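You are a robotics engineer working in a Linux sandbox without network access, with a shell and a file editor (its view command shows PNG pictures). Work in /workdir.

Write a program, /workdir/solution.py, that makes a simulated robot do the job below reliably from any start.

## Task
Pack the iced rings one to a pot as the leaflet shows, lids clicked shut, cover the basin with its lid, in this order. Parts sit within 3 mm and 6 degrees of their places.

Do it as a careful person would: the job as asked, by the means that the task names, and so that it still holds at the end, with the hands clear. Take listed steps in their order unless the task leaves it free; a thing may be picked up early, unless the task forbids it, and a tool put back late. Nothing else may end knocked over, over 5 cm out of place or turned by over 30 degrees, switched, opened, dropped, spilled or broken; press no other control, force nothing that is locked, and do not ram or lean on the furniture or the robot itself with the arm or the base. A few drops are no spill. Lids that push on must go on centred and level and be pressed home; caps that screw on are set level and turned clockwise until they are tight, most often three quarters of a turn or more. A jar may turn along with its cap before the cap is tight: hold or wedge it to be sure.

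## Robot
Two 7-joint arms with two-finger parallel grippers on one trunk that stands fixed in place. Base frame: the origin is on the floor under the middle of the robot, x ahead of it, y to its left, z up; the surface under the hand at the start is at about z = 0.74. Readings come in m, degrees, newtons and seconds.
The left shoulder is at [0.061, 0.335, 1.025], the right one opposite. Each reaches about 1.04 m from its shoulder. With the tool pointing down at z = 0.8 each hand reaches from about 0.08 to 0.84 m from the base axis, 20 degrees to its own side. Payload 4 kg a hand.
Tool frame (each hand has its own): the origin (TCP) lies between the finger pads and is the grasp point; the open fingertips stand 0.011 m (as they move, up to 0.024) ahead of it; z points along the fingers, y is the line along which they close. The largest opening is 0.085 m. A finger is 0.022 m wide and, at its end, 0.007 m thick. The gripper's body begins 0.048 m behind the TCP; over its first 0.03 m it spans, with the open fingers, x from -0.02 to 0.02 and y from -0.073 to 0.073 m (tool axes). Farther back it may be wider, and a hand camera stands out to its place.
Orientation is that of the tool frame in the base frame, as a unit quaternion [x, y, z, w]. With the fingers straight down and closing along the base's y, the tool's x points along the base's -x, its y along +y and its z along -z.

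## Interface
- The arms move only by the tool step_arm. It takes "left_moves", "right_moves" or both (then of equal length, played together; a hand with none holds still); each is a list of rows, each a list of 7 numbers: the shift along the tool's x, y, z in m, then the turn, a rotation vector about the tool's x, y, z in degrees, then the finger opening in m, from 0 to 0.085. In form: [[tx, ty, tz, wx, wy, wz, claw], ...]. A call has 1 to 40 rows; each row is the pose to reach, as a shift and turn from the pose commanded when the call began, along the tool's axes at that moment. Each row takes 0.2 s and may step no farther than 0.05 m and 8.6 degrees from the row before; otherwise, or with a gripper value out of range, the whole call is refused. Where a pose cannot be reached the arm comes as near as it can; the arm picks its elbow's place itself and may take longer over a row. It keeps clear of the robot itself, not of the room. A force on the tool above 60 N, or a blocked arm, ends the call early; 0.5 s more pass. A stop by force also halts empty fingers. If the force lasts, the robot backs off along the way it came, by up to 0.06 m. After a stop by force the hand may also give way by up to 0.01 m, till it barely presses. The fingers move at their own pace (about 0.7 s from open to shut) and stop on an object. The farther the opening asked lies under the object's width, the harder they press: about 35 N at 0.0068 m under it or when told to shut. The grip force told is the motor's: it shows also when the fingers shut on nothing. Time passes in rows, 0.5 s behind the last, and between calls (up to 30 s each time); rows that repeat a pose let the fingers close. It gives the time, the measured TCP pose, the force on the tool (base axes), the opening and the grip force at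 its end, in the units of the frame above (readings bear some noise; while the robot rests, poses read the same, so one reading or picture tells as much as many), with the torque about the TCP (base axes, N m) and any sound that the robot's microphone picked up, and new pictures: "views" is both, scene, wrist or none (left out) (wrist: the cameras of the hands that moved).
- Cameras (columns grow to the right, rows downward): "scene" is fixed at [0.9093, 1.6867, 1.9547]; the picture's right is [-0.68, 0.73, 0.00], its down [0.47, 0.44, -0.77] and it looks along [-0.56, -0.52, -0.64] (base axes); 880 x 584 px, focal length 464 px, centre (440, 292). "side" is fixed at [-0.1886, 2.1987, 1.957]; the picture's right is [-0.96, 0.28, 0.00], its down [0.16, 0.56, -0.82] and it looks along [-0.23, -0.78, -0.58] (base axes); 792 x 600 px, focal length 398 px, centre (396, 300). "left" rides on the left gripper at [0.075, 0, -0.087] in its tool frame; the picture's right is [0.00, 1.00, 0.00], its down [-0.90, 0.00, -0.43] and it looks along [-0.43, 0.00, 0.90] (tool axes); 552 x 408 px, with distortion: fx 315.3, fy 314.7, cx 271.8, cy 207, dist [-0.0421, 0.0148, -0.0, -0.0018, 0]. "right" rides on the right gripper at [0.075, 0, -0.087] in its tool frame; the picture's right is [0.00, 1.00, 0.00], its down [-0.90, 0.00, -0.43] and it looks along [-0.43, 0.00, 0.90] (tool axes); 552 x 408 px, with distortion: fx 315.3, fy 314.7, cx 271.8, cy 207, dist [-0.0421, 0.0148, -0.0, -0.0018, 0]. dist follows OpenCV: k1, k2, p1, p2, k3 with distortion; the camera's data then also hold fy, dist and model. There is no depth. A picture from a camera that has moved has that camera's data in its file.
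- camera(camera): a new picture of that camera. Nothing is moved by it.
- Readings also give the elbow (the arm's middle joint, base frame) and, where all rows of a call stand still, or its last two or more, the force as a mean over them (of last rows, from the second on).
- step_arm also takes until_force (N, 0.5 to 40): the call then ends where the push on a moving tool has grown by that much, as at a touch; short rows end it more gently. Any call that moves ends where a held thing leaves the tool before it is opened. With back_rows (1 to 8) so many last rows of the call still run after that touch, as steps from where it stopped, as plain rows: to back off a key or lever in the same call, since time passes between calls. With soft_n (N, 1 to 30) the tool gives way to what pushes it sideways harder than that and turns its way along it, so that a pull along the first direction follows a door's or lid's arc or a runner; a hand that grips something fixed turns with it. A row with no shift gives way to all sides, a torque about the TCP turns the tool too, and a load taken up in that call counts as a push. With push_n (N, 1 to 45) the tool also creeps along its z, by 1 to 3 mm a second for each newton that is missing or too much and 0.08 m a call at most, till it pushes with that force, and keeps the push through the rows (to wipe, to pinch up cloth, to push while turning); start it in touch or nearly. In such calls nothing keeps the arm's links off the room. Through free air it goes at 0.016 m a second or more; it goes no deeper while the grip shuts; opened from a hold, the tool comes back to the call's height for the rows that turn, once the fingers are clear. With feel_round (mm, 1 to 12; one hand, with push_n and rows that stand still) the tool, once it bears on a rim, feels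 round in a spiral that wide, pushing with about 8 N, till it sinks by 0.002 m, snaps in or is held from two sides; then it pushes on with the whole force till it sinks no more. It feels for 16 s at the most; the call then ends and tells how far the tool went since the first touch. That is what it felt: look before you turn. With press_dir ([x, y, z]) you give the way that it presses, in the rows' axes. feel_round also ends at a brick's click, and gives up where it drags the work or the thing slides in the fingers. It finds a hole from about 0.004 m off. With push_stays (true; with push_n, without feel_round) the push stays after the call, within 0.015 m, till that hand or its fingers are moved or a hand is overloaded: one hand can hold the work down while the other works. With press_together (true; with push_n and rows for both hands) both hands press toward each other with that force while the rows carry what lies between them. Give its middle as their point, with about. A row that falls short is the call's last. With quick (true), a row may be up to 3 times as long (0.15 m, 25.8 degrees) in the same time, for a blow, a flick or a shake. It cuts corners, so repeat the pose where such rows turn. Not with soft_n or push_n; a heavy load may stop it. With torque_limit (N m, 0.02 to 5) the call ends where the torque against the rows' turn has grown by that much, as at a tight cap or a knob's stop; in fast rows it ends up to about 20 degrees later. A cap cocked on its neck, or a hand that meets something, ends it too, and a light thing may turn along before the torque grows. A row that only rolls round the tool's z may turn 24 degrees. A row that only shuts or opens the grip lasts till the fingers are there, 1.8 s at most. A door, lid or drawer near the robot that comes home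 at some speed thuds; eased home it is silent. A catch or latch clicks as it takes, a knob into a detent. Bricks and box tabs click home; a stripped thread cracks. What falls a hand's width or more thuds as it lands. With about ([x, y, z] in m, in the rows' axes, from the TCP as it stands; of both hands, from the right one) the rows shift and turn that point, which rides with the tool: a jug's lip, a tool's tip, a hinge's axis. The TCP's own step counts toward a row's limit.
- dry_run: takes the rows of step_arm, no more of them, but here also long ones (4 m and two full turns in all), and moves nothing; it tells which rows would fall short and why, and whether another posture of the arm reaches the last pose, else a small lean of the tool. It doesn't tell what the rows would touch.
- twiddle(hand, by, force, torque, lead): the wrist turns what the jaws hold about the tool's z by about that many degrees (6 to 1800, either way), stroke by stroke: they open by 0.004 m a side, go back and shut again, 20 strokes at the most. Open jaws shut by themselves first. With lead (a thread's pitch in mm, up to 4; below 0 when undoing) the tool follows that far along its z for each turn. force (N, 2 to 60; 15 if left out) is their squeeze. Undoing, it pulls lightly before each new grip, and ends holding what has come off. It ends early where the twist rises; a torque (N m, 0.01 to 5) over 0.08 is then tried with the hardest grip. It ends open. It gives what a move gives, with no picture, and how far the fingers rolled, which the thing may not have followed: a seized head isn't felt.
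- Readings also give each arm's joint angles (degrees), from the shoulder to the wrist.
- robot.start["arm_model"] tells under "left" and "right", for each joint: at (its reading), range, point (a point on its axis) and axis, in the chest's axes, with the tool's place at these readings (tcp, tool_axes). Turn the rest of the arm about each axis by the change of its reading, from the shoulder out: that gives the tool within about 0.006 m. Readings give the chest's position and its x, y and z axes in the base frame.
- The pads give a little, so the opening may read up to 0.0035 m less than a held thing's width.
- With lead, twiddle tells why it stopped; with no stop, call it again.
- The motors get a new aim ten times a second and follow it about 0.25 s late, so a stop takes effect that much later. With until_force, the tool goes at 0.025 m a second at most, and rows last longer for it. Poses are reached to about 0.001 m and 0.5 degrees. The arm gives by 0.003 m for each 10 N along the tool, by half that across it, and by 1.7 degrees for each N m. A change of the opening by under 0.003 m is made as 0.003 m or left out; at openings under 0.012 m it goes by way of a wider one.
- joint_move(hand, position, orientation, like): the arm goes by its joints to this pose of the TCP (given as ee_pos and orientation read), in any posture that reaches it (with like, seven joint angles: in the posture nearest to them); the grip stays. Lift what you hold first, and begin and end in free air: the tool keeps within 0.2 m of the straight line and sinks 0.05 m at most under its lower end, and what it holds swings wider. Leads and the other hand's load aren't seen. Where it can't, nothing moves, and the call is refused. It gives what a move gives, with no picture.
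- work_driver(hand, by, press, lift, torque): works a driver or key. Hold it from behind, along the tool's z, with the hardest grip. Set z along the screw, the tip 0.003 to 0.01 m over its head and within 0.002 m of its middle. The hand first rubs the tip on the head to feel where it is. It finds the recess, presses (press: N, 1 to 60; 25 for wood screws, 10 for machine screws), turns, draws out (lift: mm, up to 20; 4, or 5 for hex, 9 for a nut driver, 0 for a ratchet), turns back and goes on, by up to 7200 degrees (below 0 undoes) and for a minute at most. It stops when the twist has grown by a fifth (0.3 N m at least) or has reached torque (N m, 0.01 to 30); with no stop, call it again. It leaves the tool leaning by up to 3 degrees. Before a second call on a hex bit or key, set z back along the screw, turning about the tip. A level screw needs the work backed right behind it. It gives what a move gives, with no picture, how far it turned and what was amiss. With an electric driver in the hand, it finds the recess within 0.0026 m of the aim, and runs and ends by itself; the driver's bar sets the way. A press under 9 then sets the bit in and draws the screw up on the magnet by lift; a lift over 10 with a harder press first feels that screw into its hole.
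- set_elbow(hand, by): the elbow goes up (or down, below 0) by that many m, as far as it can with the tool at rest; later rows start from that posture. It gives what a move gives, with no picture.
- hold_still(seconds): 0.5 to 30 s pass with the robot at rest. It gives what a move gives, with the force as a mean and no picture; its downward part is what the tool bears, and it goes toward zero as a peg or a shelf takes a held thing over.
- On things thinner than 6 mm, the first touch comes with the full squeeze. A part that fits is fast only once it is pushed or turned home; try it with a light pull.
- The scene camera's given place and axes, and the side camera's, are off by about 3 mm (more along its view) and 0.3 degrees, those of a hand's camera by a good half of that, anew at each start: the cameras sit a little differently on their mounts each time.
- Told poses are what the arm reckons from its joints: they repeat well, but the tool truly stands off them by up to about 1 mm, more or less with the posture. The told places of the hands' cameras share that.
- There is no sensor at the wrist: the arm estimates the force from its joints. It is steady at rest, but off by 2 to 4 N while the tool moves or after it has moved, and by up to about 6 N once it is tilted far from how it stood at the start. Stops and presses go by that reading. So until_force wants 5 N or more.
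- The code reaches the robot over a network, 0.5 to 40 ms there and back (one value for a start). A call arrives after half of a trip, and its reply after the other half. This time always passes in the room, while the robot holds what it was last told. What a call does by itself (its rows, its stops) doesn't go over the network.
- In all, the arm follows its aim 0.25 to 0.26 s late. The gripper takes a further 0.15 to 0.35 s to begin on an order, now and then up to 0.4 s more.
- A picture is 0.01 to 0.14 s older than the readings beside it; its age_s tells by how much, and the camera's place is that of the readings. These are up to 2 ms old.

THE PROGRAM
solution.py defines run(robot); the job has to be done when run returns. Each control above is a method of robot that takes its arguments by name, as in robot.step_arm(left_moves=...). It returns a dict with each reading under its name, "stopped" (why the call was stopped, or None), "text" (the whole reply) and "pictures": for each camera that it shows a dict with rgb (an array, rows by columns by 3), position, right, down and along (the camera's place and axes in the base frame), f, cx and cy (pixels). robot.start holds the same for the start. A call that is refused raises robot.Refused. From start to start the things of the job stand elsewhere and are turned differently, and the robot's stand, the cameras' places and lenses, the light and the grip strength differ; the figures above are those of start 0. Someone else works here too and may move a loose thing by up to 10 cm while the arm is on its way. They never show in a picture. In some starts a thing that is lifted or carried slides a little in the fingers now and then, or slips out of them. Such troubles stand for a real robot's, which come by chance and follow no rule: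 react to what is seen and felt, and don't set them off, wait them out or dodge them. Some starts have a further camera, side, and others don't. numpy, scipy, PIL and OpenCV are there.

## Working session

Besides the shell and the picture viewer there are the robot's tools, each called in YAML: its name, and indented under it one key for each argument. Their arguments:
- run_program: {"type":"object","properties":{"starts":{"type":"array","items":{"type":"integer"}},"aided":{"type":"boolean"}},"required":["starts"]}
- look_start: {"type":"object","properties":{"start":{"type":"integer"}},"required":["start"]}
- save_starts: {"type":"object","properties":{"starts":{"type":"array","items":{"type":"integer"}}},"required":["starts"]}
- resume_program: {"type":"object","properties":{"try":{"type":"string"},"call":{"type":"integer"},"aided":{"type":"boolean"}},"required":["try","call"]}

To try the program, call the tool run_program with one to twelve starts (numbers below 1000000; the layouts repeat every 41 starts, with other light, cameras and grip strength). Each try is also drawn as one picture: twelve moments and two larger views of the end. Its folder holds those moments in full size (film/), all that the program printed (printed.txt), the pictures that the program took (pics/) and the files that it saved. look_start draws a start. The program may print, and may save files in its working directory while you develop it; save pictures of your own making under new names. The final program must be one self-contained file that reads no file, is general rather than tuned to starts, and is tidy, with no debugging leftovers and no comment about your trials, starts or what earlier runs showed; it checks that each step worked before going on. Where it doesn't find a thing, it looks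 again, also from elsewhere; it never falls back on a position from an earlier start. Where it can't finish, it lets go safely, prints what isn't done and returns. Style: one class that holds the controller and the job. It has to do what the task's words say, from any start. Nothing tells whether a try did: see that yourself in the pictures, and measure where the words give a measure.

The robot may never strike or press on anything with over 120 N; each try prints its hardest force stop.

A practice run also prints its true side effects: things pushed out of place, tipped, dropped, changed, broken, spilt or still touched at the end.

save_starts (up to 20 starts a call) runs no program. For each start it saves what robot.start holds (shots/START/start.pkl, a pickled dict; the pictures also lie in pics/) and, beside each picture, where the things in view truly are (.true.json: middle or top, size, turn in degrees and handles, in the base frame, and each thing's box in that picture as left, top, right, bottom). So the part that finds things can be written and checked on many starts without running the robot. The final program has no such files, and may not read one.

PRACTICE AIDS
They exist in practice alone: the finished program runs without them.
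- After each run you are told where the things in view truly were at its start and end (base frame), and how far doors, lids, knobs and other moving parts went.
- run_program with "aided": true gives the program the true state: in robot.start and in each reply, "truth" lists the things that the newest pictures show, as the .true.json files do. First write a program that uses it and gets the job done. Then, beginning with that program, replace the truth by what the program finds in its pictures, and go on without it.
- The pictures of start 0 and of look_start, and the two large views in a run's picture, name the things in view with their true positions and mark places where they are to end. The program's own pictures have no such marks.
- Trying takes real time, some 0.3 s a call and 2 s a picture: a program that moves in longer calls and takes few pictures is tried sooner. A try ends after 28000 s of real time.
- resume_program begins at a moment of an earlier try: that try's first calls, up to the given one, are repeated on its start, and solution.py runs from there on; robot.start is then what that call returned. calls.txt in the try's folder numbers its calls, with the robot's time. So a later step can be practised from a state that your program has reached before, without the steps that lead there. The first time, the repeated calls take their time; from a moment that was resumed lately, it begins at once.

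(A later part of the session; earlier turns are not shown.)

```bash
cd /workdir; cat src/p5_job.py
```

```text
    # ------------------------------------------------------------------ taking and setting down

    def seize(self, hand, thing, place, grip, tolerance=0.004, shortfall=0.002):
        """From above the thing: goes down round it, grips it and checks the grip."""
        kind = thing.kind
        self.lower(hand, place @ grip)
        if self.short_of(hand, place @ grip) > shortfall:
            raise RuntimeError(f"something is in the way at the {kind.name}")
        self.move(hand, opening=kind.squeeze)
        if self.state[hand + "_finger_force"] < 2 or abs(self.state[hand + "_width"] - kind.width) > tolerance:
            raise RuntimeError(f"the {kind.name} is not properly in the fingers")
        held = inv(self.tool(hand)) @ place
        held[1, 3] = 0
        self.forget([thing])
        self.load = SimpleNamespace(thing=thing, hand=hand, held=held, source=self.tool(hand))

    def take(self, plan, free):
        """From above the thing: looks at it closely and grips it."""
        hand, thing, kind = plan.hand, plan.thing, plan.thing.kind
        turn = inv(thing.place) @ nudged(plan.place, thing.place[:3, 3] - plan.place[:3, 3])
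        hover = nudged(thing.place @ turn @ plan.grip, (kind.solids[-1].top + kind.depth + 0.012) * UP)
        view = self.lower(hand, hover, look=True)
        seen = self.fit(view, kind.model, thing.place, free)
        if self.short_of(hand, hover) > 0.003 or not seen.good or apart(seen.place, thing.place) > 0.006:
            raise RuntimeError(f"the {kind.name} is not where it was")
        self.seize(hand, thing, seen.place @ turn, plan.grip)
        self.taken.append(thing)

    def fetch(self, kind, goal, hand, icing=None):
        """Picks up a pot, a lid or a ring of that icing, in a grip that suits the goal."""
        for _ in range(4):
            things = self.gather(kind, icing, 1)
            if not things:
                raise RuntimeError(f"no {icing or 'loose'} {kind.name} is to be seen")
            plan = self.plan(things, goal, hand)
            self.last_seen = plan.place
            before = [thing.place for thing in self.loose(kind)]
            view = self.travel(plan.hand, plan.place @ plan.grip, opening=kind.gap, look=True)
            found = self.notice(view, kind, plan.place, 0.1)
            if not any(thing is plan.thing for thing in found):
                raise RuntimeError(f"the {kind.name} is not where it was")
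            if all(min(apart(thing.place, old) for old in before) < 0.004 for thing in found):
                break
        self.take(plan, "xy")

    def holding_at(self, goal):
        """The hand's pose that has the load at the goal."""
        load = self.load
        _, place = self.best_turn(load.hand, load.thing, goal, inv(load.held))
        if place is None:
            raise RuntimeError(f"the place of the {load.thing.kind.name} is out of reach")
        return place @ inv(load.held)

    def well_pose(self, well, height):
        """The pose at that height over a well's floor, in the middle of the well or of its pot."""
        pot = self.packed(POT, well)
        place = self.board.place @ pose((*well, height - WELL_DEPTH))
        return nudged(place, [*(pot.place - place)[:2, 3], 0]) if pot else place

    def see_pot(self, view, well):
        pot = self.packed(POT, well)
        seen = self.fit(self.unobstructed(view, pot), POT.model, pot.place, "xy", reach=5)
        if seen.good and apart(seen.place, pot.place) < 0.004:
            pot.place = seen.place

    def line_up(self, well, height, lift, model):
        """Brings the load to hover over a well; returns the hand's pose that has it at that height in the well."""
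        load, hand = self.load, self.load.hand
        for _ in range(4):
            tool = self.holding_at(self.well_pose(well, height))
            view = self.travel(hand, nudged(tool, pose(yaw=yaw_of(tool))[:3, 0] * -0.07), look=True)
            if not self.still_there(view, self.board):
                self.find_again(self.board, hand)
                continue
            if self.packed(POT, well):
                self.see_pot(view, well)
            goal = self.well_pose(well, height)
            hover = nudged(tool, goal[:3, 3] - (tool @ load.held)[:3, 3] + lift * UP)
            self.travel(hand, hover)
            view = self.lower(hand, hover, look=True)
            seen = self.fit(view, model, view.tool @ load.held, "xy", reach=14)
            if seen.good:
                load.held = inv(view.tool) @ seen.place
            if self.short_of(hand, hover) < 0.003 and self.still_there(view, self.board):
                return nudged(tool, goal[:3, 3] - (tool @ load.held)[:3, 3])
        raise RuntimeError(f"the {load.thing.kind.name} cannot be lined up with its place")

    def release(self):
        """Opens the fingers, takes them up and returns the view from there."""
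        load, self.load = self.load, None
        self.move(load.hand, self.tool(load.hand), opening=load.thing.kind.gap)
        return self.rise(load.hand, 0.045, look=True)

    def put_back(self):
        if self.load:
            hand, source = self.load.hand, self.load.source
            self.travel(hand, source)
            self.lower(hand, source)
            self.release()

    def retrieve(self, kind, stray, spot):
        """Grips a thing however it leans, rights it and sets it down at the spot."""
        hand, axis = self.home(kind)[1], stray[:3, 2]
        place = pose(stray[:3, 3] + kind.waist * (UP - axis))
        bearing = self.bearing(hand, place[:3, 3])
        leaning = SimpleNamespace(**vars(kind))
        leaning.depth = min(kind.waist + 0.011, kind.height - 0.0025)
        leaning.turns = [yaw for yaw in ROUND if abs(axis @ pose(yaw=yaw)[:3, 1]) < 0.18 + 0.03 * self.setbacks]
        halfway = 28 + lean_of(axis, max(leaning.turns, key=lambda yaw: np.cos(np.radians(yaw - bearing)))) / 2
        leaning.pitches = sorted(range(0, 61, 10), key=lambda pitch: abs(pitch - halfway))
        plan = self.plan([SimpleNamespace(kind=leaning, place=place)], None, hand)
        self.travel(plan.hand, plan.place @ plan.grip, opening=kind.gap)
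        self.seize(plan.hand, self.add(kind, spot), plan.place, plan.grip, tolerance=0.008, shortfall=0.006)
        self.rise(plan.hand, 0.03)
        pitch = lean_of(plan.grip[:3, 2], 0) - lean_of(axis, yaw_of(plan.place))
        self.load.held = inv(self.grip(leaning, np.clip(pitch, 5, 50), 0))
        self.load.source = self.holding_at(spot)
        self.put_back()

    def round_up(self, kind, icing):
        """After a setback: counts the things still to be packed, and brings one that has strayed back to its kind."""
        home, hand = self.home(kind)
        count = ICING.count(icing) if icing else len(WELLS)
        count -= sum(thing.kind is kind and thing.icing == icing and thing.well is not None for thing in self.things)
        self.gather(kind, icing, count)
        self.forget([thing for thing in self.loose(kind)
                     if (np.abs((inv(home.place) @ thing.place)[:2, 3]) > home.kind.solids[0].half - 0.015).any()
                     or (self.setbacks > 1 and apart(thing.place, self.last_seen) < 0.02)])
        spots = [thing.place for thing in self.taken if thing.kind is kind]
        if spots and sum(thing.icing == icing for thing in self.loose(kind)) < count:
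            self.park()
            stray = self.trace(kind, hand, home.place @ pose((kind.kept, 0, 0)))
            if stray is not None:
                self.last_seen = stray
                self.retrieve(kind, stray, max(reversed(spots), key=lambda spot: min(
                    [0.08] + [apart(spot, thing.place) for thing in self.loose(kind)])))
                self.forget(self.loose(kind))
        self.park()

    def recover(self):
        """Frees the hand and takes it up; only the sign, which cannot stand by itself, stays in the fingers."""
        self.forget(self.loose(POT) + self.loose(LID) + self.loose(RING))
        if self.busy and not self.load:
            self.move(self.busy, self.tool(self.busy), opening=min(OPEN, self.state[self.busy + "_width"] + 0.01))
        if self.load and self.load.thing.kind is not SIGN:
            self.put_back()
        if self.busy:
            self.travel(self.busy, self.aim[self.busy])

    # ------------------------------------------------------------------ the job

    def get_ready(self):
        self.things = []
        self.board = self.tray = self.basin = self.cover = None
        self.board = self.add(BOARD, self.find(BOARD, "right", (0.64, -0.12), radius=0.35))

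    def survey(self):
        self.things = [self.board]
        board = self.board.place
        self.basin = self.add(BASIN, self.find(BASIN, "left", apply(board, (-0.1, 0.33, 0))))
        self.cover = self.add(COVER, self.find(COVER, "left", apply(board, (-0.16, 0.05, 0))))
        self.tray = self.add(TRAY, self.find(TRAY, "right", apply(board, (-0.1, -0.26, 0))))
        self.add(SIGN, self.sign_home())
        self.rightmost = min(self.rightmost, self.tray.place[1, 3] - 0.2)

    def inspect(self, well):
        """After a setback: a view from above the well, to tell how far its step has got."""
        hand, middle = "right", self.well_pose(well, POT.height)[:3, 3]
        view = self.overlook(hand, middle, 0.2, self.bearing(hand, middle), 33)
        if not self.still_there(view, self.board):
            self.find_again(self.board, hand)
            raise RuntimeError("the board is not where it was")
        return view

    def seated(self, view, kind, well):
        """The pose of the pot, ring or lid in its place at the well, if the view shows it there."""
        model, height, play = {"pot": (EMPTY_POT, POT.height, 0.003), "lid": (LID_ON_POT, LID_TOP, 0.002),
                               "ring": (RING_IN_POT, POT_FLOOR + RING.height, 0.006)}[kind.name]
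        if kind is not POT:
            self.see_pot(view, well)
        goal = self.well_pose(well, height)
        seen = self.fit(view, model, goal, "xy")
        if seen.good and seen.shown > 0.5 and apart(seen.place, goal) < play:
            return seen.place if kind is not RING or self.has_hole(view, seen.place) else None
        return goal if kind is LID and self.clicks else None

    def bring(self, kind, well, carry, icing=None):
        """Has a thing carried to the well unless it is there already; returns its pose as seen there."""
        place = self.seated(self.inspect(well), kind, well) if self.setbacks else None
        if place is None:
            if self.setbacks:
                self.round_up(kind, icing)
            carry()
            self.last_seen = self.well_pose(well, 0)
            place = self.seated(self.release(), kind, well)
        if place is None:
            raise RuntimeError(f"the {kind.name} does not sit in its place")
        return place

    def set_pot(self, well):
        def carry():
            self.fetch(POT, self.well_pose(well, POT.height), "right")
            for _ in range(3):
                tool = self.line_up(well, POT.height, WELL_DEPTH + 0.008, EMPTY_POT)
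                self.lower(self.busy, nudged(tool, -0.001 * UP), stride=0.003)
                if self.short_of(self.busy, tool) < 0.006:
                    return
            raise RuntimeError("the pot does not go into its well")

        self.add(POT, self.bring(POT, well, carry), well=well)

    def drag(self, hand, ring, goal):
        """Draws a ring along to the goal, with the shut fingertips in its hole; returns the view afterwards."""
        start = self.aim[hand]
        tool = self.touching(start, ring[:3, 3] + 0.006 * UP)
        self.move(hand, nudged(tool, 0.015 * UP), opening=0, stride=0.02, settle=5)
        self.lower(hand, tool, force=6, stride=0.002)
        self.move(hand, nudged(self.aim[hand], [*(goal - ring)[:2, 3], 0]), stride=0.001)
        self.rise(hand, 0.015)
        return self.move(hand, start, opening=RING.gap, stride=0.02, settle=5, look=True)

    def set_ring(self, well, icing):
        def carry():
            over_rim = POT.height + RING.depth + 0.002
            self.fetch(RING, self.well_pose(well, over_rim), "left", icing)
            tool = self.line_up(well, over_rim, 0.008, RING_IN_POT)
            self.lower(self.busy, tool, stride=0.003)

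        place = self.bring(RING, well, carry, icing)
        for _ in range(4):
            if apart(place, self.well_pose(well, 0)) < 0.0016:
                break
            place = self.seated(self.drag(self.busy, place, self.well_pose(well, 0)), RING, well)
            if place is None:
                raise RuntimeError("the ring has left its place")
        if apart(place, self.well_pose(well, 0)) > 0.003:
            raise RuntimeError("the ring stays off the middle")
        self.add(RING, place, well=well, icing=icing)

    def press(self, hand, lid, force):
        """Presses a lid's middle with the shut fingertips; returns the view afterwards.

        The arm yields outwards under the load, so it aims a little inwards to push straight down.
        """
        start = self.aim[hand]
        tool = self.touching(start, lid[:3, 3])
        down = apply(pose(yaw=self.bearing(hand, lid[:3, 3]), pitch=-14), -UP)
        self.move(hand, nudged(tool, 0.02 * UP), opening=0, stride=0.02, settle=5)
        self.lower(hand, nudged(tool, 0.002 * UP))
        self.move(hand, settle=14, push_n=force, press_dir=(down @ (tool @ FLIP)[:3, :3]).tolist())
        self.move(hand, nudged(self.aim[hand], -0.05 * down), stride=0.02)
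        return self.move(hand, start, opening=LID.gap, stride=0.02, settle=5, look=True)

    def set_lid(self, well):
        def carry():
            self.fetch(LID, self.well_pose(well, LID_TOP), "right")
            tool = self.line_up(well, LID_TOP, 0.012, LID_ON_POT)
            self.lower(self.busy, nudged(tool, -0.0015 * UP), stride=0.003)

        self.clicks = self.clicks if self.setbacks else 0
        place = self.bring(LID, well, carry)
        for force in (16, 24, 32):
            place = self.seated(self.press(self.busy, place, force), LID, well)
            if place is None:
                raise RuntimeError("the lid has left its place")
            if self.clicks:
                self.add(LID, place, well=well)
                return
        raise RuntimeError("the lid does not click shut")

    def sign_home(self):
        return self.standing(SIGN, self.tray.place @ pose((SIGN.kept, 0, 0)))

    def sign_goal(self):
        return self.board.place @ pose((*SLOT, SIGN.height - WELL_DEPTH))

    def slotted(self, view):
        """The sign's pose if it stands in its slot, whose play lets it lean a little."""
        for lean in (0, -4.5, 4.5):
            goal = self.sign_goal() @ pose((0, 0, -0.055), pitch=lean) @ pose((0, 0, 0.055))
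            seen = self.fit(view, SIGN_FACE, goal, "xy", reach=5)
            if seen.good and seen.shown > 0.6 and apart(seen.place, goal) < 0.0025:
                return goal
        return None

    def trace_sign(self):
        fallen = self.trace(FALLEN_SIGN, "right", self.sign_home())
        if fallen is None:
            raise RuntimeError("the sign is not to be seen")
        self.last_seen = fallen
        return fallen @ pose((SIGN.height / 2, 0, 0), pitch=-90) @ pose(yaw=180 * (fallen[1, 1] < 0))

    def plan_sign(self, sign, pitches, downs):
        """The best grip on a sign's side edges, so far down from its top, or None if there is no room for any."""
        kind = SimpleNamespace(**{**vars(SIGN), "pitches": pitches, "depth": 0})
        things = []
        for down in downs:
            place = pose(apply(sign, (0, 0, -down)), yaw_of(sign))
            room = place[2, 3] - self.standing(FALLEN_SIGN, place)[2, 3]
            things.append(SimpleNamespace(kind=kind, place=nudged(place, -np.clip(room, 0.001, 0.007) * UP)))
        try:
            plan = self.plan(things, None, "right")
        except RuntimeError:
            return None
        return plan

    def regrip_sign(self, sign):
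        """Grips the sign however it lies. Unless that grip suits the slot, lays it on the tray in a better way.

        From flat on its face it is stood up and tipped onto its back, and from there it can be taken for the slot.
        """
        lean = lean_of(sign[:3, 2], yaw_of(sign))
        plan = self.plan_sign(sign, [lean + pitch for pitch in SIGN.pitches if -42 < lean + pitch < 66], (0.02, 0.012))
        suits = plan and self.clearance([plan.place @ plan.grip], SIGN.gap, None)[0] > 0
        if not suits:
            pitches = range(65, 0, -10) if lean > -30 else (25, 35, 15, 45, 5)
            plan = self.plan_sign(sign, pitches, (0.02, 0.012, 0.03, 0.04, 0.05))
        if plan is None:
            raise RuntimeError("no hand reaches the sign")
        self.travel(plan.hand, plan.place @ plan.grip, opening=SIGN.gap)
        self.seize(plan.hand, self.add(SIGN, sign), plan.place, plan.grip, shortfall=0.008)
        self.load.held = self.load.held @ inv(plan.place) @ sign
        self.rise(plan.hand, 0.025)
        if not suits:
            upright = lean_of(plan.grip[:3, 2], 0) - lean
            pitch, along = (max(upright - 90, -38), -0.13) if upright > -30 else (upright + 90, 0.11)
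            tool = pose(yaw=-25, pitch=pitch)
            spot = apply(self.tray.place, (along, 0.02, TRAY.floor + 0.003))
            self.load.source = nudged(tool, spot - apply(tool @ self.load.held, (0, 0, -SIGN.height)))
            self.last_seen = pose(spot) @ pose(yaw=-25) @ pose((-0.03 * np.sign(along), 0, 0))
            self.put_back()

    def take_sign(self):
        """Takes the sign from its stand, if it is there."""
        if self.setbacks:
            self.find_again(self.tray, "right")
        stand = self.sign_home()
        view = self.overlook("right", stand[:3, 3], 0.2 + 0.03 * self.setbacks, yaw_of(stand), 45)
        place = self.spot(view, SIGN, stand, 0.03 + 0.03 * self.setbacks)
        self.forget(self.loose(SIGN))
        self.last_seen = stand
        if place is not None:
            seen = self.fit(view, SIGN_FACE, place, "xyvw")
            plan = self.plan([self.add(SIGN, seen.place if seen.good else place)], self.sign_goal(), "right")
            self.travel(plan.hand, plan.place @ plan.grip, opening=SIGN.gap)
            self.take(plan, "xyw")
            self.rise(plan.hand, 0.025)

    def see_sign(self, view):
        """Notes how the sign sits in the fingers."""
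        slides = sorted(itertools.product((-0.004, 0, 0.004), [0], np.arange(-0.018, 0.007, 0.003)), key=norm)
        fits = [self.fit(self.unmasked(view), SIGN_FACE, nudged(view.tool @ self.load.held, slide), "xyzvw", reach=5)
                for slide in slides]
        seen = max(fits, key=lambda seen: round(seen.overall, 1))
        if seen.good:
            self.load.held = inv(view.tool) @ seen.place

    def aim_sign(self):
        """Holds the sign just beyond its slot, where both show; returns the hand's pose that has it in the slot."""
        load = self.load
        beyond = self.sign_goal() @ pose((0.005, 0, WELL_DEPTH + 0.004))
        view = self.lower(load.hand, beyond @ inv(load.held), look=True)
        self.see_sign(view)
        slot = self.fit(self.unobstructed(view), SLOT_ALONE, self.board.place, reach=5)
        if slot.good and slot.shown > 0.5:
            self.shift(self.board, slot.place)
        return self.sign_goal() @ inv(load.held)

    def insert_sign(self):
        hand = self.load.hand
        view = self.travel(hand, nudged(self.holding_at(self.sign_goal()), (-0.06, 0, 0)), look=True)
        self.see_sign(view)
        if not self.still_there(view, self.board):
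            self.find_again(self.board, hand)
        self.travel(hand, self.holding_at(self.sign_goal()))
        for offset in (0, 0, -0.0006, 0.0006, -0.0012, 0.0012):
            tool = nudged(self.aim_sign(), (offset, 0, 0))
            self.lower(hand, nudged(tool, -0.002 * UP), stride=0.002, force=6)
            if self.short_of(hand, tool) < 0.004:
                self.move(hand, nudged(self.tool(hand), 0.0012 * UP))
                return
            self.rise(hand, 0.008)
        raise RuntimeError("the sign does not go into its slot")

    def set_sign(self):
        if not any(thing.kind is SIGN for thing in self.taken):
            self.take_sign()
        sign = None if self.load else self.slotted(self.inspect(SLOT))
        for attempt in range(6):
            if sign is not None and (apart(sign, self.sign_goal()) < 0.001 or attempt > 1):
                self.add(SIGN, sign, well=SLOT)
                return
            if not self.load:
                self.regrip_sign(self.trace_sign() if sign is None else sign)
            if self.load:
                self.insert_sign()
                self.last_seen = self.sign_goal()
                sign = self.slotted(self.release())
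                sign = self.slotted(self.inspect(SLOT)) if sign is None else sign
        raise RuntimeError("the sign does not stand in its slot")

    def peer_past(self, view, thing):
        """A view from where, at about the same height, most of a thing's edge shows past the load."""
        view, points = self.unobstructed(view), apply(thing.place, thing.kind.model.points)
        shifts = itertools.product(np.arange(-0.18, 0.01, 0.02), np.arange(-0.16, 0.17, 0.02), [0.02])
        tools = [self.within_reach(view.hand, nudged(view.tool, shift)) for shift in shifts]
        shown = [self.sample(view.free, self.project(view, points - (tool - view.tool)[:3, 3])[None]).sum()
                 for tool in tools]
        return self.travel(view.hand, tools[np.argmax(shown)], stride=0.02, look=True)

    def see_knob(self):
        """The basin lid's pose if it lies on the basin, and whether it sits in its seat there."""
        goal = nudged(self.basin.place, COVER_SEAT * UP)
        view = self.overlook("left", goal[:3, 3], 0.38, pitch=24)
        seat = self.fit(view, BASIN.model, self.basin.place, reach=5)
        for guess in [goal] + self.search(view, KNOB, goal, 0.1, count=3):
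            knob = self.fit(view, KNOB, nudged(goal, (guess - goal)[:3, 3]), "xy")
            if knob.good and self.colour(view, nudged(knob.place, 0.037 * UP)) == "blue":
                return knob.place, seat.good and apart(knob.place, seat.place) < 0.003
        return None, False

    def uncover(self, place):
        """Takes a basin lid that lies askew back to the table."""
        plan = self.plan([self.add(COVER_ASKEW, place)], self.cover.place, "left")
        self.forget([plan.thing])
        self.travel(plan.hand, plan.place @ plan.grip, opening=COVER.gap)
        self.take(plan, "xy")
        self.load.source = self.holding_at(self.cover.place)
        self.put_back()

    def lower_cover(self):
        """Lowers the basin lid into its seat, after a look at how it hangs from where it hides the basin."""
        load, hand, seat = self.load, self.load.hand, nudged(self.basin.place, COVER_SEAT * UP)
        for _ in range(3):
            view = self.travel(hand, nudged(self.holding_at(seat), 0.11 * UP), stride=0.02, look=True)
            seen = self.fit(view, COVER.model, view.tool @ load.held, "xyzuvw", reach=24)
            if seen.overall > 0.7 * seen.shown:
                load.held = inv(view.tool) @ seen.place
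            tool = self.holding_at(seat)
            self.lower(hand, nudged(tool, 0.008 * UP))
            self.lower(hand, nudged(tool, -0.004 * UP), stride=0.002)
            if abs(self.short_of(hand, tool)) < 0.002:
                return
        raise RuntimeError("the basin lid does not sink into its seat")

    def set_cover(self):
        askew = self.see_knob()[0] if self.setbacks else None
        if askew is not None:
            self.uncover(askew)
        self.find_again(self.basin, "left")
        self.find_again(self.cover, "left")
        plan = self.plan([self.cover], self.basin.place, "left")
        hand = plan.hand
        view = self.travel(hand, nudged(plan.place @ plan.grip, 0.12 * UP), opening=COVER.gap, look=True)
        if not self.still_there(view, self.cover):
            raise RuntimeError("the basin lid is not where it was")
        self.take(plan, "xyw")
        view = self.travel(hand, self.holding_at(self.basin.place), stride=0.02, look=True)
        if not self.still_there(self.peer_past(view, self.basin), self.basin):
            raise RuntimeError("the basin is not where it was")
        self.lower_cover()
        self.release()
        if not self.see_knob()[1]:
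            raise RuntimeError("the basin lid does not sit in its seat")

    def persist(self, name, step):
        """Carries a step out, and after a setback tries it again."""
        for self.setbacks in range(9):
            try:
                if self.setbacks:
                    self.recover()
                if not self.load:
                    self.park()
                step()
                return True
            except (RuntimeError, self.robot.Refused) as setback:
                print(f"{name}: {setback}")
        return False

    def work(self):
        steps = [("find the board", self.get_ready)]
        steps += [(f"check the {hand} camera", partial(self.calibrate, hand)) for hand in ("right", "left")]
        steps += [("find the tray and the basin", self.survey)]
        steps += [(f"set pot {n}", partial(self.set_pot, well)) for n, well in enumerate(WELLS, 1)]
        steps += [(f"fill pot {n + 1}", partial(self.set_ring, WELLS[n], ICING[n])) for n in (3, 4, 5, 0, 1, 2)]
        steps += [(f"shut pot {n}", partial(self.set_lid, well)) for n, well in enumerate(WELLS, 1)]
        steps += [("set the sign up", self.set_sign), ("cover the basin", self.set_cover)]
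        while steps and self.persist(*steps[0]):
            steps.pop(0)
        self.persist("clear the hands", lambda: (self.put_back(), self.park()))
        print("Not done: " + ", ".join(name for name, _ in steps) + "." if steps else "The job is done.")


def run(robot):
    Packer(robot).work()
```

```bash
cd /workdir; cat dev/wrap.py dev/resume.py dev/lg.sh dev/ed.py dev/lib.py dev/x_q.py; ls runs | tail -40
```

```text
# ---- development wrapper
import pickle, sys, time, traceback
_Plain = Packer
def _truth(s):
    t = s.get("truth") or []
    return t["things"] if isinstance(t, dict) else t
class Packer(_Plain):
    def __init__(s, robot):
        s.logf = open("log.txt", "w"); s.nv = 0; s.cur = ""; s.t0 = time.time()
        super().__init__(robot)
        s.skip = None
        if "RESUME" in globals():
            import base64
            d = pickle.loads(base64.b64decode(RESUME)); s.skip = d["step"]; s.mount = d["mount"]; s.busy = d["busy"]
            s.rightmost = d["rightmost"]; s.opening = d["opening"]
            K = {k.name: k for k in (BOARD, TRAY, BASIN, COVER, SIGN, POT, LID, RING)}
            s.taken = [SimpleNamespace(kind=K[k], place=p) for k, p in d.get("taken", [])]
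            for t in d["things"]:
                t = dict(t); t = s.add(K[t.pop("kind")], **t)
                for a, k in (("board", BOARD), ("tray", TRAY), ("basin", BASIN), ("cover", COVER)):
                    if t.kind is k: setattr(s, a, t)
    def snapshot(s, name):
        pickle.dump(dict(step=name, time=s.state["time_s"], mount=s.mount, busy=s.busy, rightmost=s.rightmost, opening=s.opening, taken=[(t.kind.name, t.place) for t in s.taken],
                         things=[{**vars(t), "kind": t.kind.name} for t in s.things]), open("s_" + name.replace(" ", "_") + ".pkl", "wb"))
    def log(s, *a): print(*a, file=s.logf, flush=True)
    def who(s):
        f = sys._getframe(2); n = []
        while f and f.f_code.co_name not in ("persist", "work"):
            if f.f_code.co_name not in ("move", "play", "make_view", "fit", "wrapped"): n.append(f.f_code.co_name)
            f = f.f_back
        return ">".join(n[::-1])
    def persist(s, name, step):
        if s.skip not in (None, name): return True
        s.skip = None
        if name == globals().get("STOP"): s.skip = "nothing"; return True
        s.snapshot(name)
        s.cur = name; s.log("=====", name, round(time.time() - s.t0))
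        def wrapped():
            try: step()
            except Exception as e:
                s.log("!!!!", repr(e))
                if not isinstance(e, RuntimeError): s.log(traceback.format_exc())
                raise
        return super().persist(name, wrapped)
    def play(s, hand, poses, **o):
        s.calls = getattr(s, "calls", 0) + 1
        try: super().play(hand, poses, **o)
        finally:
            d = s.state; T = s.tool(hand); sh, tu = change(poses[-1], T)
            extra = [l for l in d["text"].split("\n") if not l.startswith(("left_", "right_", "chest", "time_s", "pictures")) and "joints allow" not in l]
            s.log(f"{d['time_s']:6.1f} {hand[0]} {s.who()} n{len(poses)} p", T[:3, 3].round(4), f"y{yaw_of(T):.0f} pi{np.degrees(np.arcsin(T[2,0])):.0f} e", (sh * 1e3).round(1), f"{np.degrees(norm(tu)):.1f} F", d[hand + "_contact_force"], "w", d[hand + "_width"], d[hand + "_finger_force"], "q", np.round(d[hand + "_joint angles"]).astype(int), "ey", round(d[hand + "_elbow"][1], 2), str(extra)[:200] if extra else "")
    def unfold(s, hand, posture):
        q = np.round(s.state[hand + "_joint angles"]).astype(int); t = s.state["time_s"]; super().unfold(hand, posture); d = s.state
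        s.log(f"   unfold {hand}", q, np.round(d[hand + "_joint angles"]).astype(int), f"{d['time_s']-t:.1f}", d["stopped"])
    def make_view(s, hand, picture):
        v = super().make_view(hand, picture); s.nv += 1; v.n = s.nv; v.truth = _truth(s.state)
        keep = {k: x for k, x in s.state.items() if k != "pictures"}
        pic = dict(picture); pic["rgb"] = cv2.imencode(".png", picture["rgb"], [cv2.IMWRITE_PNG_COMPRESSION, 1])[1]
        pickle.dump(dict(state=keep, hand=hand, picture=pic, mount=s.mount, step=s.cur, who=s.who(),
                         load=s.load and (s.load.thing.kind.name, s.load.held),
                         things=[(t.kind.name, t.place, t.well, t.icing) for t in s.things]), open(f"v{s.nv:03d}.pkl", "wb"))
        s.log(f"   view {s.nv}")
        return v
    def fit(s, view, model, place, free="xyw", reach=8):
        r = super().fit(view, model, place, free, reach)
        names = {id(v): k for k, v in globals().items()}; names.update({id(v.model): k for k, v in globals().items() if hasattr(v, "model")})
        nm = names.get(id(model), "BOARD"); who = s.who().split(">")[-1]
        tn = {"EMP": "biscuit pot", "POT": "biscuit pot", "RIN": "iced ring", "LID": "pot lid", "SIG": "flavour sign", "BOA": "filling board", "COV": "wide blue lid", "KNO": "wide blue lid", "BAS": "shallow blue basin"}.get(nm[:3])
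        c = [t for t in getattr(view, "truth", []) if t["name"] == tn]; err = ""
        if c:
            t = min(c, key=lambda t: norm(np.array(t["centre"][:2]) - r.place[:2, 3]))
            if norm(r.place[:2, 3] - t['centre'][:2]) < .02: err = f"err {((r.place[:2, 3] - t['centre'][:2]) * 1e3).round(1)} top {t['foot_top_z'][1]} tilt {t['tilt']}"
        if who not in ("notice", "<listcomp>", "see_sign") or (who == "notice" and (r.good or r.support > .4)):
            s.log(f"     fit {nm} {who} {'ok' if r.good else 'NO'} sup {r.support:.2f} sh {r.shown:.2f}", r.place[:3, 3].round(4), f"y{yaw_of(r.place):.1f} d", ((r.place - place)[:3, 3] * 1e3).round(1), err)
        return r
    def scan(s, views, kind, near):
        t0 = time.time(); T, sc = super().scan(views, kind, near); c = apply(T, [0, 0, {"pot": -.0125, "lid": -.008}.get(kind.name, 0)]); err = ""
        tr = [t for v in views for t in v.truth if t["name"] == {"pot": "biscuit pot", "ring": "iced ring", "lid": "pot lid", "sign": "flavour sign", "basin lid": "wide blue lid"}[kind.name]]
        if tr:
            t = min(tr, key=lambda t: norm(c - t["centre"])); err = f"err {((c - t['centre']) * 1e3).round()} true tilt {t['tilt']}"
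        s.log(f"   SCAN {views[0].n} {kind.name} {sc:.2f}", c.round(3), f"tilt {np.degrees(np.arccos(T[2,2])):.0f} off {norm(c[:2]-near[:2])*1e3:.0f}", err, f"t {time.time()-t0:.0f}")
        return T, sc
    def see_sign(s, view):
        a = view.tool @ s.load.held; super().see_sign(view); s.log("     see_sign", *[x.round(4) for x in change(a, view.tool @ s.load.held)])
    def plan(s, things, goal, usual):
        t = time.time(); p = super().plan(things, goal, usual); T = p.place @ p.grip
        s.log(f"   plan {p.hand} {p.thing.kind.name}", p.place[:2, 3].round(3), f"yaw {yaw_of(T):.0f} pitch {np.degrees(np.arcsin(T[2,0])):.0f} clear {s.clearance([T], p.thing.kind.gap, p.thing)[0]*1e3:.1f} t {time.time()-t:.1f}")
        return p
np.set_printoptions(suppress=True, linewidth=200)
import sys,pickle,base64,os,re
run,step=sys.argv[1:3]; d=pickle.load(open(f'/workdir/runs/{run}/s_{step}.pkl','rb'))
open('/workdir/dev/x_res.py','w').write(f'\nRESUME={base64.b64encode(pickle.dumps(d)).decode()!r}\n'+(f'STOP={sys.argv[3].replace("_"," ")!r}\n' if len(sys.argv)>3 else '')+(open(os.environ['X']).read() if 'X' in os.environ else ''))
os.system('/workdir/build.sh dev/x_res.py')
print([l.strip() for l in open(f'/workdir/runs/{run}/calls.txt') if abs(float(l.split()[1])-d['time'])<.15])
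#!/bin/bash
# lg.sh run from to [grep-pattern]
sed -n "/===== $2/,/===== $3/p" /workdir/runs/$1/log.txt | grep -E "${4:-.}" | grep -v " notice " | sed -E "s/ q \[[^]]*\] ey [-0-9.]*//; s/\['stops so far: [0-9]+'\]//; s/'stops so far: [0-9]+', //; s/ +/ /g; s/set_[a-z]+>//" | cut -c1-${W:-200}
def sub(f,*pairs):
    p='/workdir/src/'+f; s=open(p).read()
    for a,b in zip(pairs[::2],pairs[1::2]):
        assert s.count(a)==1,(s.count(a),a); s=s.replace(a,b)
    open(p,'w').write(s)
def method(f,name,text):
    import re
    p='/workdir/src/'+f; s=open(p).read()
    m=re.search(r'(    @staticmethod\n)?    def '+name+r'\(.*?\n(?=\n    (def |@|# ---)|\n\ndef |\n?\Z)',s,re.S); assert m,name
    s=s[:m.start()]+text.strip('\n')+'\n'+s[m.end():] if text.strip() else s[:m.start()]+s[m.end()+1:]
    open(p,'w').write(s)
import sys,glob,pickle,time,re,os
import numpy as np, cv2
np.set_printoptions(suppress=True,precision=4,linewidth=170)
exec(''.join(open('/workdir/src/'+f).read() for f in sorted(os.listdir('/workdir/src')) if f.endswith('.py')))
KINDS={k.name:k for k in (BOARD,TRAY,BASIN,COVER,SIGN,POT,LID,RING)}
def rundir(r):
    return r if r.startswith('/') else '/workdir/runs/'+r.replace('runs/','')
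def load(run,n=None):
    f=run if n is None else f'{rundir(run)}/v{n:03d}.pkl'
    d=pickle.load(open(f,'rb')); pic=d['picture']; pic['rgb']=cv2.imdecode(pic['rgb'],1)
    P=Packer(SimpleNamespace(start=d['state'])); P.mount=d['mount']
    for nm,pl,we,ic in d['things']:
        t=P.add(KINDS[nm],pl,well=we,icing=ic)
        for a,k in(('board',BOARD),('tray',TRAY),('basin',BASIN),('cover',COVER)):
            if t.kind is k: setattr(P,a,t)
    if d['load']: P.load=SimpleNamespace(thing=SimpleNamespace(kind=KINDS[d['load'][0]]),held=d['load'][1],hand=d['hand'])
    w=P.make_view(d['hand'],pic); w.rgb=pic['rgb']; t=d['state'].get('truth') or []; w.truth=t['things'] if isinstance(t,dict) else t
    w.name=f.split('start')[1].replace('.pkl','')+' '+d['step']; w.who=d['who']; w.step=d['step']; w.d=d
    return P,w
def views(pat,who='',step=''):
    for run in sorted(glob.glob(rundir(pat))):
        cur='';last=''
        for l in open(run+'/log.txt'):
            if l.startswith('====='): cur=l
            elif l.startswith('   view'):
                if re.search(who,last) and re.search(step,cur): yield load(run,int(l.split()[1]))
            elif re.match(r'\s*\d+\.\d [lr] ',l): last=l.split()[2]
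def draw(P,w,items,mask=True):
    im=w.rgb.copy()
    if mask:
        c=cv2.findContours(w.free,cv2.RETR_LIST,cv2.CHAIN_APPROX_NONE)[0]; cv2.drawContours(im,c,-1,(255,0,255),1)
    for m,T in items:
        e=P.edges(w,m,T,3); Q=P.project(w,apply(T,e.points))
        for p,s,f,o in zip(Q,e.shown,e.found,e.offset):
            if s: cv2.circle(im,(int(round(p[0])),int(round(p[1]))),1,(0,255,0) if f and abs(o)<m.slack else (255,0,0),-1)
    cv2.putText(im,w.name,(5,20),0,0.6,(255,0,0),2)
    return im
def crop(P,w,im,pt,size=(184,136),k=3):
    p=P.project(w,np.array([pt]))[0]; im=cv2.resize(cv2.getRectSubPix(im,size,tuple(map(float,p))),None,fx=k,fy=k,interpolation=cv2.INTER_CUBIC)
    cv2.putText(im,w.name,(5,20),0,0.6,(255,0,0),2); return im
def sheet(ims,out='/workdir/v/a.png',cols=4):
    ims=list(ims); cols=min(cols,len(ims))
    while len(ims)%cols: ims.append(ims[0]*0)
    cv2.imwrite(out,np.vstack([np.hstack(ims[i:i+cols]) for i in range(0,len(ims),cols)])[:,:,::-1])
def near(w,name,p):
    t=[x for x in w.truth if x['name']==name]
    return min(t,key=lambda x:np.linalg.norm(np.array(x['centre'][:2])-p[:2])) if t else None
def old(run,n):
    d=pickle.load(open(f'{run}/{n}.pkl','rb')); P=Packer(SimpleNamespace(start=d))
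    M=pickle.load(open('/workdir/dev/mounts.pkl','rb'))
    if run in M: P.mount=M[run]
    h=[k for k in d['pictures'] if k in('left','right')][0]
    w=P.make_view(h,d['pictures'][h]); w.rgb=d['pictures'][h]['rgb']; t=d.get('truth',[]); w.truth=t['things'] if isinstance(t,dict) else t; w.name=run[-2:]+n
    return P,w
OLD=sorted(glob.glob('/workdir/runs/010_*'))
def offsets(P,w,m,T,reach=3):
    e=P.edges(w,m,T,reach); depth=(apply(inv(w.camera),T[:3,3]))[2]; k=depth/w.focal[0]*1e3; out=[]
    for p in m.parts:
        s=p&e.shown; f=s&e.found&(np.abs(e.offset)<2)
        out+=[f.sum()/max(1,s.sum()),np.median(e.offset[f])*k if f.any() else np.nan,np.std(e.offset[f])*k if f.any() else np.nan]
    return out

_Q = Packer
class Packer(_Q):
    def persist(s, name, step):
        if name.startswith(SKIP): return True
        return super().persist(name, step)
022_start19
022_start20
022_start21
022_start22
023_start24
023_start25
023_start26
023_start27
023_start28
023_start29
024_start30
024_start31
024_start32
024_start33
024_start34
024_start35
025_start36
025_start37
025_start38
025_start39
025_start54
025_start55
025_start56
025_start57
025_start58
025_start59
025_start60
025_start61
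026_start32
026_start36
026_start54
026_start55
026_start56
026_start57
026_start59
026_start61
027_start32
027_start36
027_start57
027_start61
```

resume_program:
  try: "025_start38"
  call: 318
  aided: true

```text
start 38: the program ran to its end; ended at 1380 s after 169 calls; force stops 0; side effects: pot sign is still touched; pressed on wallx- with the arm or base; picture: runs/028_start38/film.png
truly, at the start (base frame, m): filling board middle [0.666, 0.059, 0.748], turned -91.0 degrees; biscuit pot middle [0.429, -0.179, 0.756], turned -86.0 degrees; iced ring middle [0.554, 0.479, 0.75], turned 21.0 degrees; biscuit pot middle [0.436, -0.265, 0.756], turned -86.0 degrees; iced ring middle [0.536, 0.36, 0.75], turned 71.0 degrees; biscuit pot middle [0.442, -0.351, 0.756], turned -86.0 degrees; iced ring middle [0.573, 0.43, 0.75], turned 121.0 degrees; biscuit pot middle [0.504, -0.188, 0.756], turned -155.0 degrees; iced ring middle [0.479, 0.505, 0.75], turned 171.0 degrees; biscuit pot middle [0.514, -0.259, 0.756], turned -86.0 degrees; iced ring middle [0.592, 0.382, 0.75], turned -139.0 degrees; biscuit pot middle [0.521, -0.345, 0.756], turned -86.0 degrees; iced ring middle [0.498, 0.457, 0.75], turned -89.0 degrees; flavour sign middle [0.735, -0.243, 0.774], turned -86.0 degrees; pot lid middle [0.587, -0.168, 0.752], turned -86.0 degrees; pot lid middle [0.593, -0.253, 0.752], turned -86.0 degrees
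truly, at the end (base frame, m): filling board middle [0.666, 0.059, 0.748], turned -91.0 degrees; biscuit pot middle [0.617, 0.139, 0.759], turned -27.0 degrees; iced ring middle [0.617, 0.059, 0.758], turned 1.0 degrees; biscuit pot middle [0.616, 0.06, 0.759], turned -107.0 degrees; iced ring middle [0.697, 0.058, 0.758], turned 131.0 degrees; biscuit pot middle [0.614, -0.02, 0.759], turned -25.0 degrees; iced ring middle [0.617, 0.138, 0.758], turned 84.0 degrees; biscuit pot middle [0.696, 0.058, 0.759], turned -156.0 degrees; iced ring middle [0.697, -0.022, 0.758], turned 92.0 degrees; biscuit pot middle [0.696, -0.022, 0.759], turned -67.0 degrees; iced ring middle [0.697, 0.138, 0.758], turned -121.0 degrees; biscuit pot middle [0.697, 0.138, 0.759], turned -46.0 degrees; iced ring middle [0.613, -0.02, 0.758], turned -136.0 degrees; flavour sign middle [0.448, -0.241, 0.872], turned -113.0 degrees; pot lid middle [0.696, -0.021, 0.775], turned -87.0 degrees; pot lid middle [0.697, 0.138, 0.774], turned -59.0 degrees
set the sign up: the load has left the fingers
set the sign up: the right hand was stopped
set the sign up: the place of the sign is out of reach
set the sign up: the place of the sign is out of reach
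set the sign up: the place of the sign is out of reach
set the sign up: the place of the sign is out of reach
set the sign up: the place of the sign is out of reach
set the sign up: the place of the sign is out of reach
set the sign up: the place of the sign is out of reach
clear the hands: the right hand was stopped
clear the hands: the right hand was stopped
clear the hands: the right hand was stopped
clear the hands: the right hand was stopped
clear the hands: the right hand was stopped
clear the hands: the right hand was stopped
clear the hands: the right hand was stopped
clear the hands: the right hand was stopped
clear the hands: the right hand was stopped
Not done: set the sign up, cover the basin.
```

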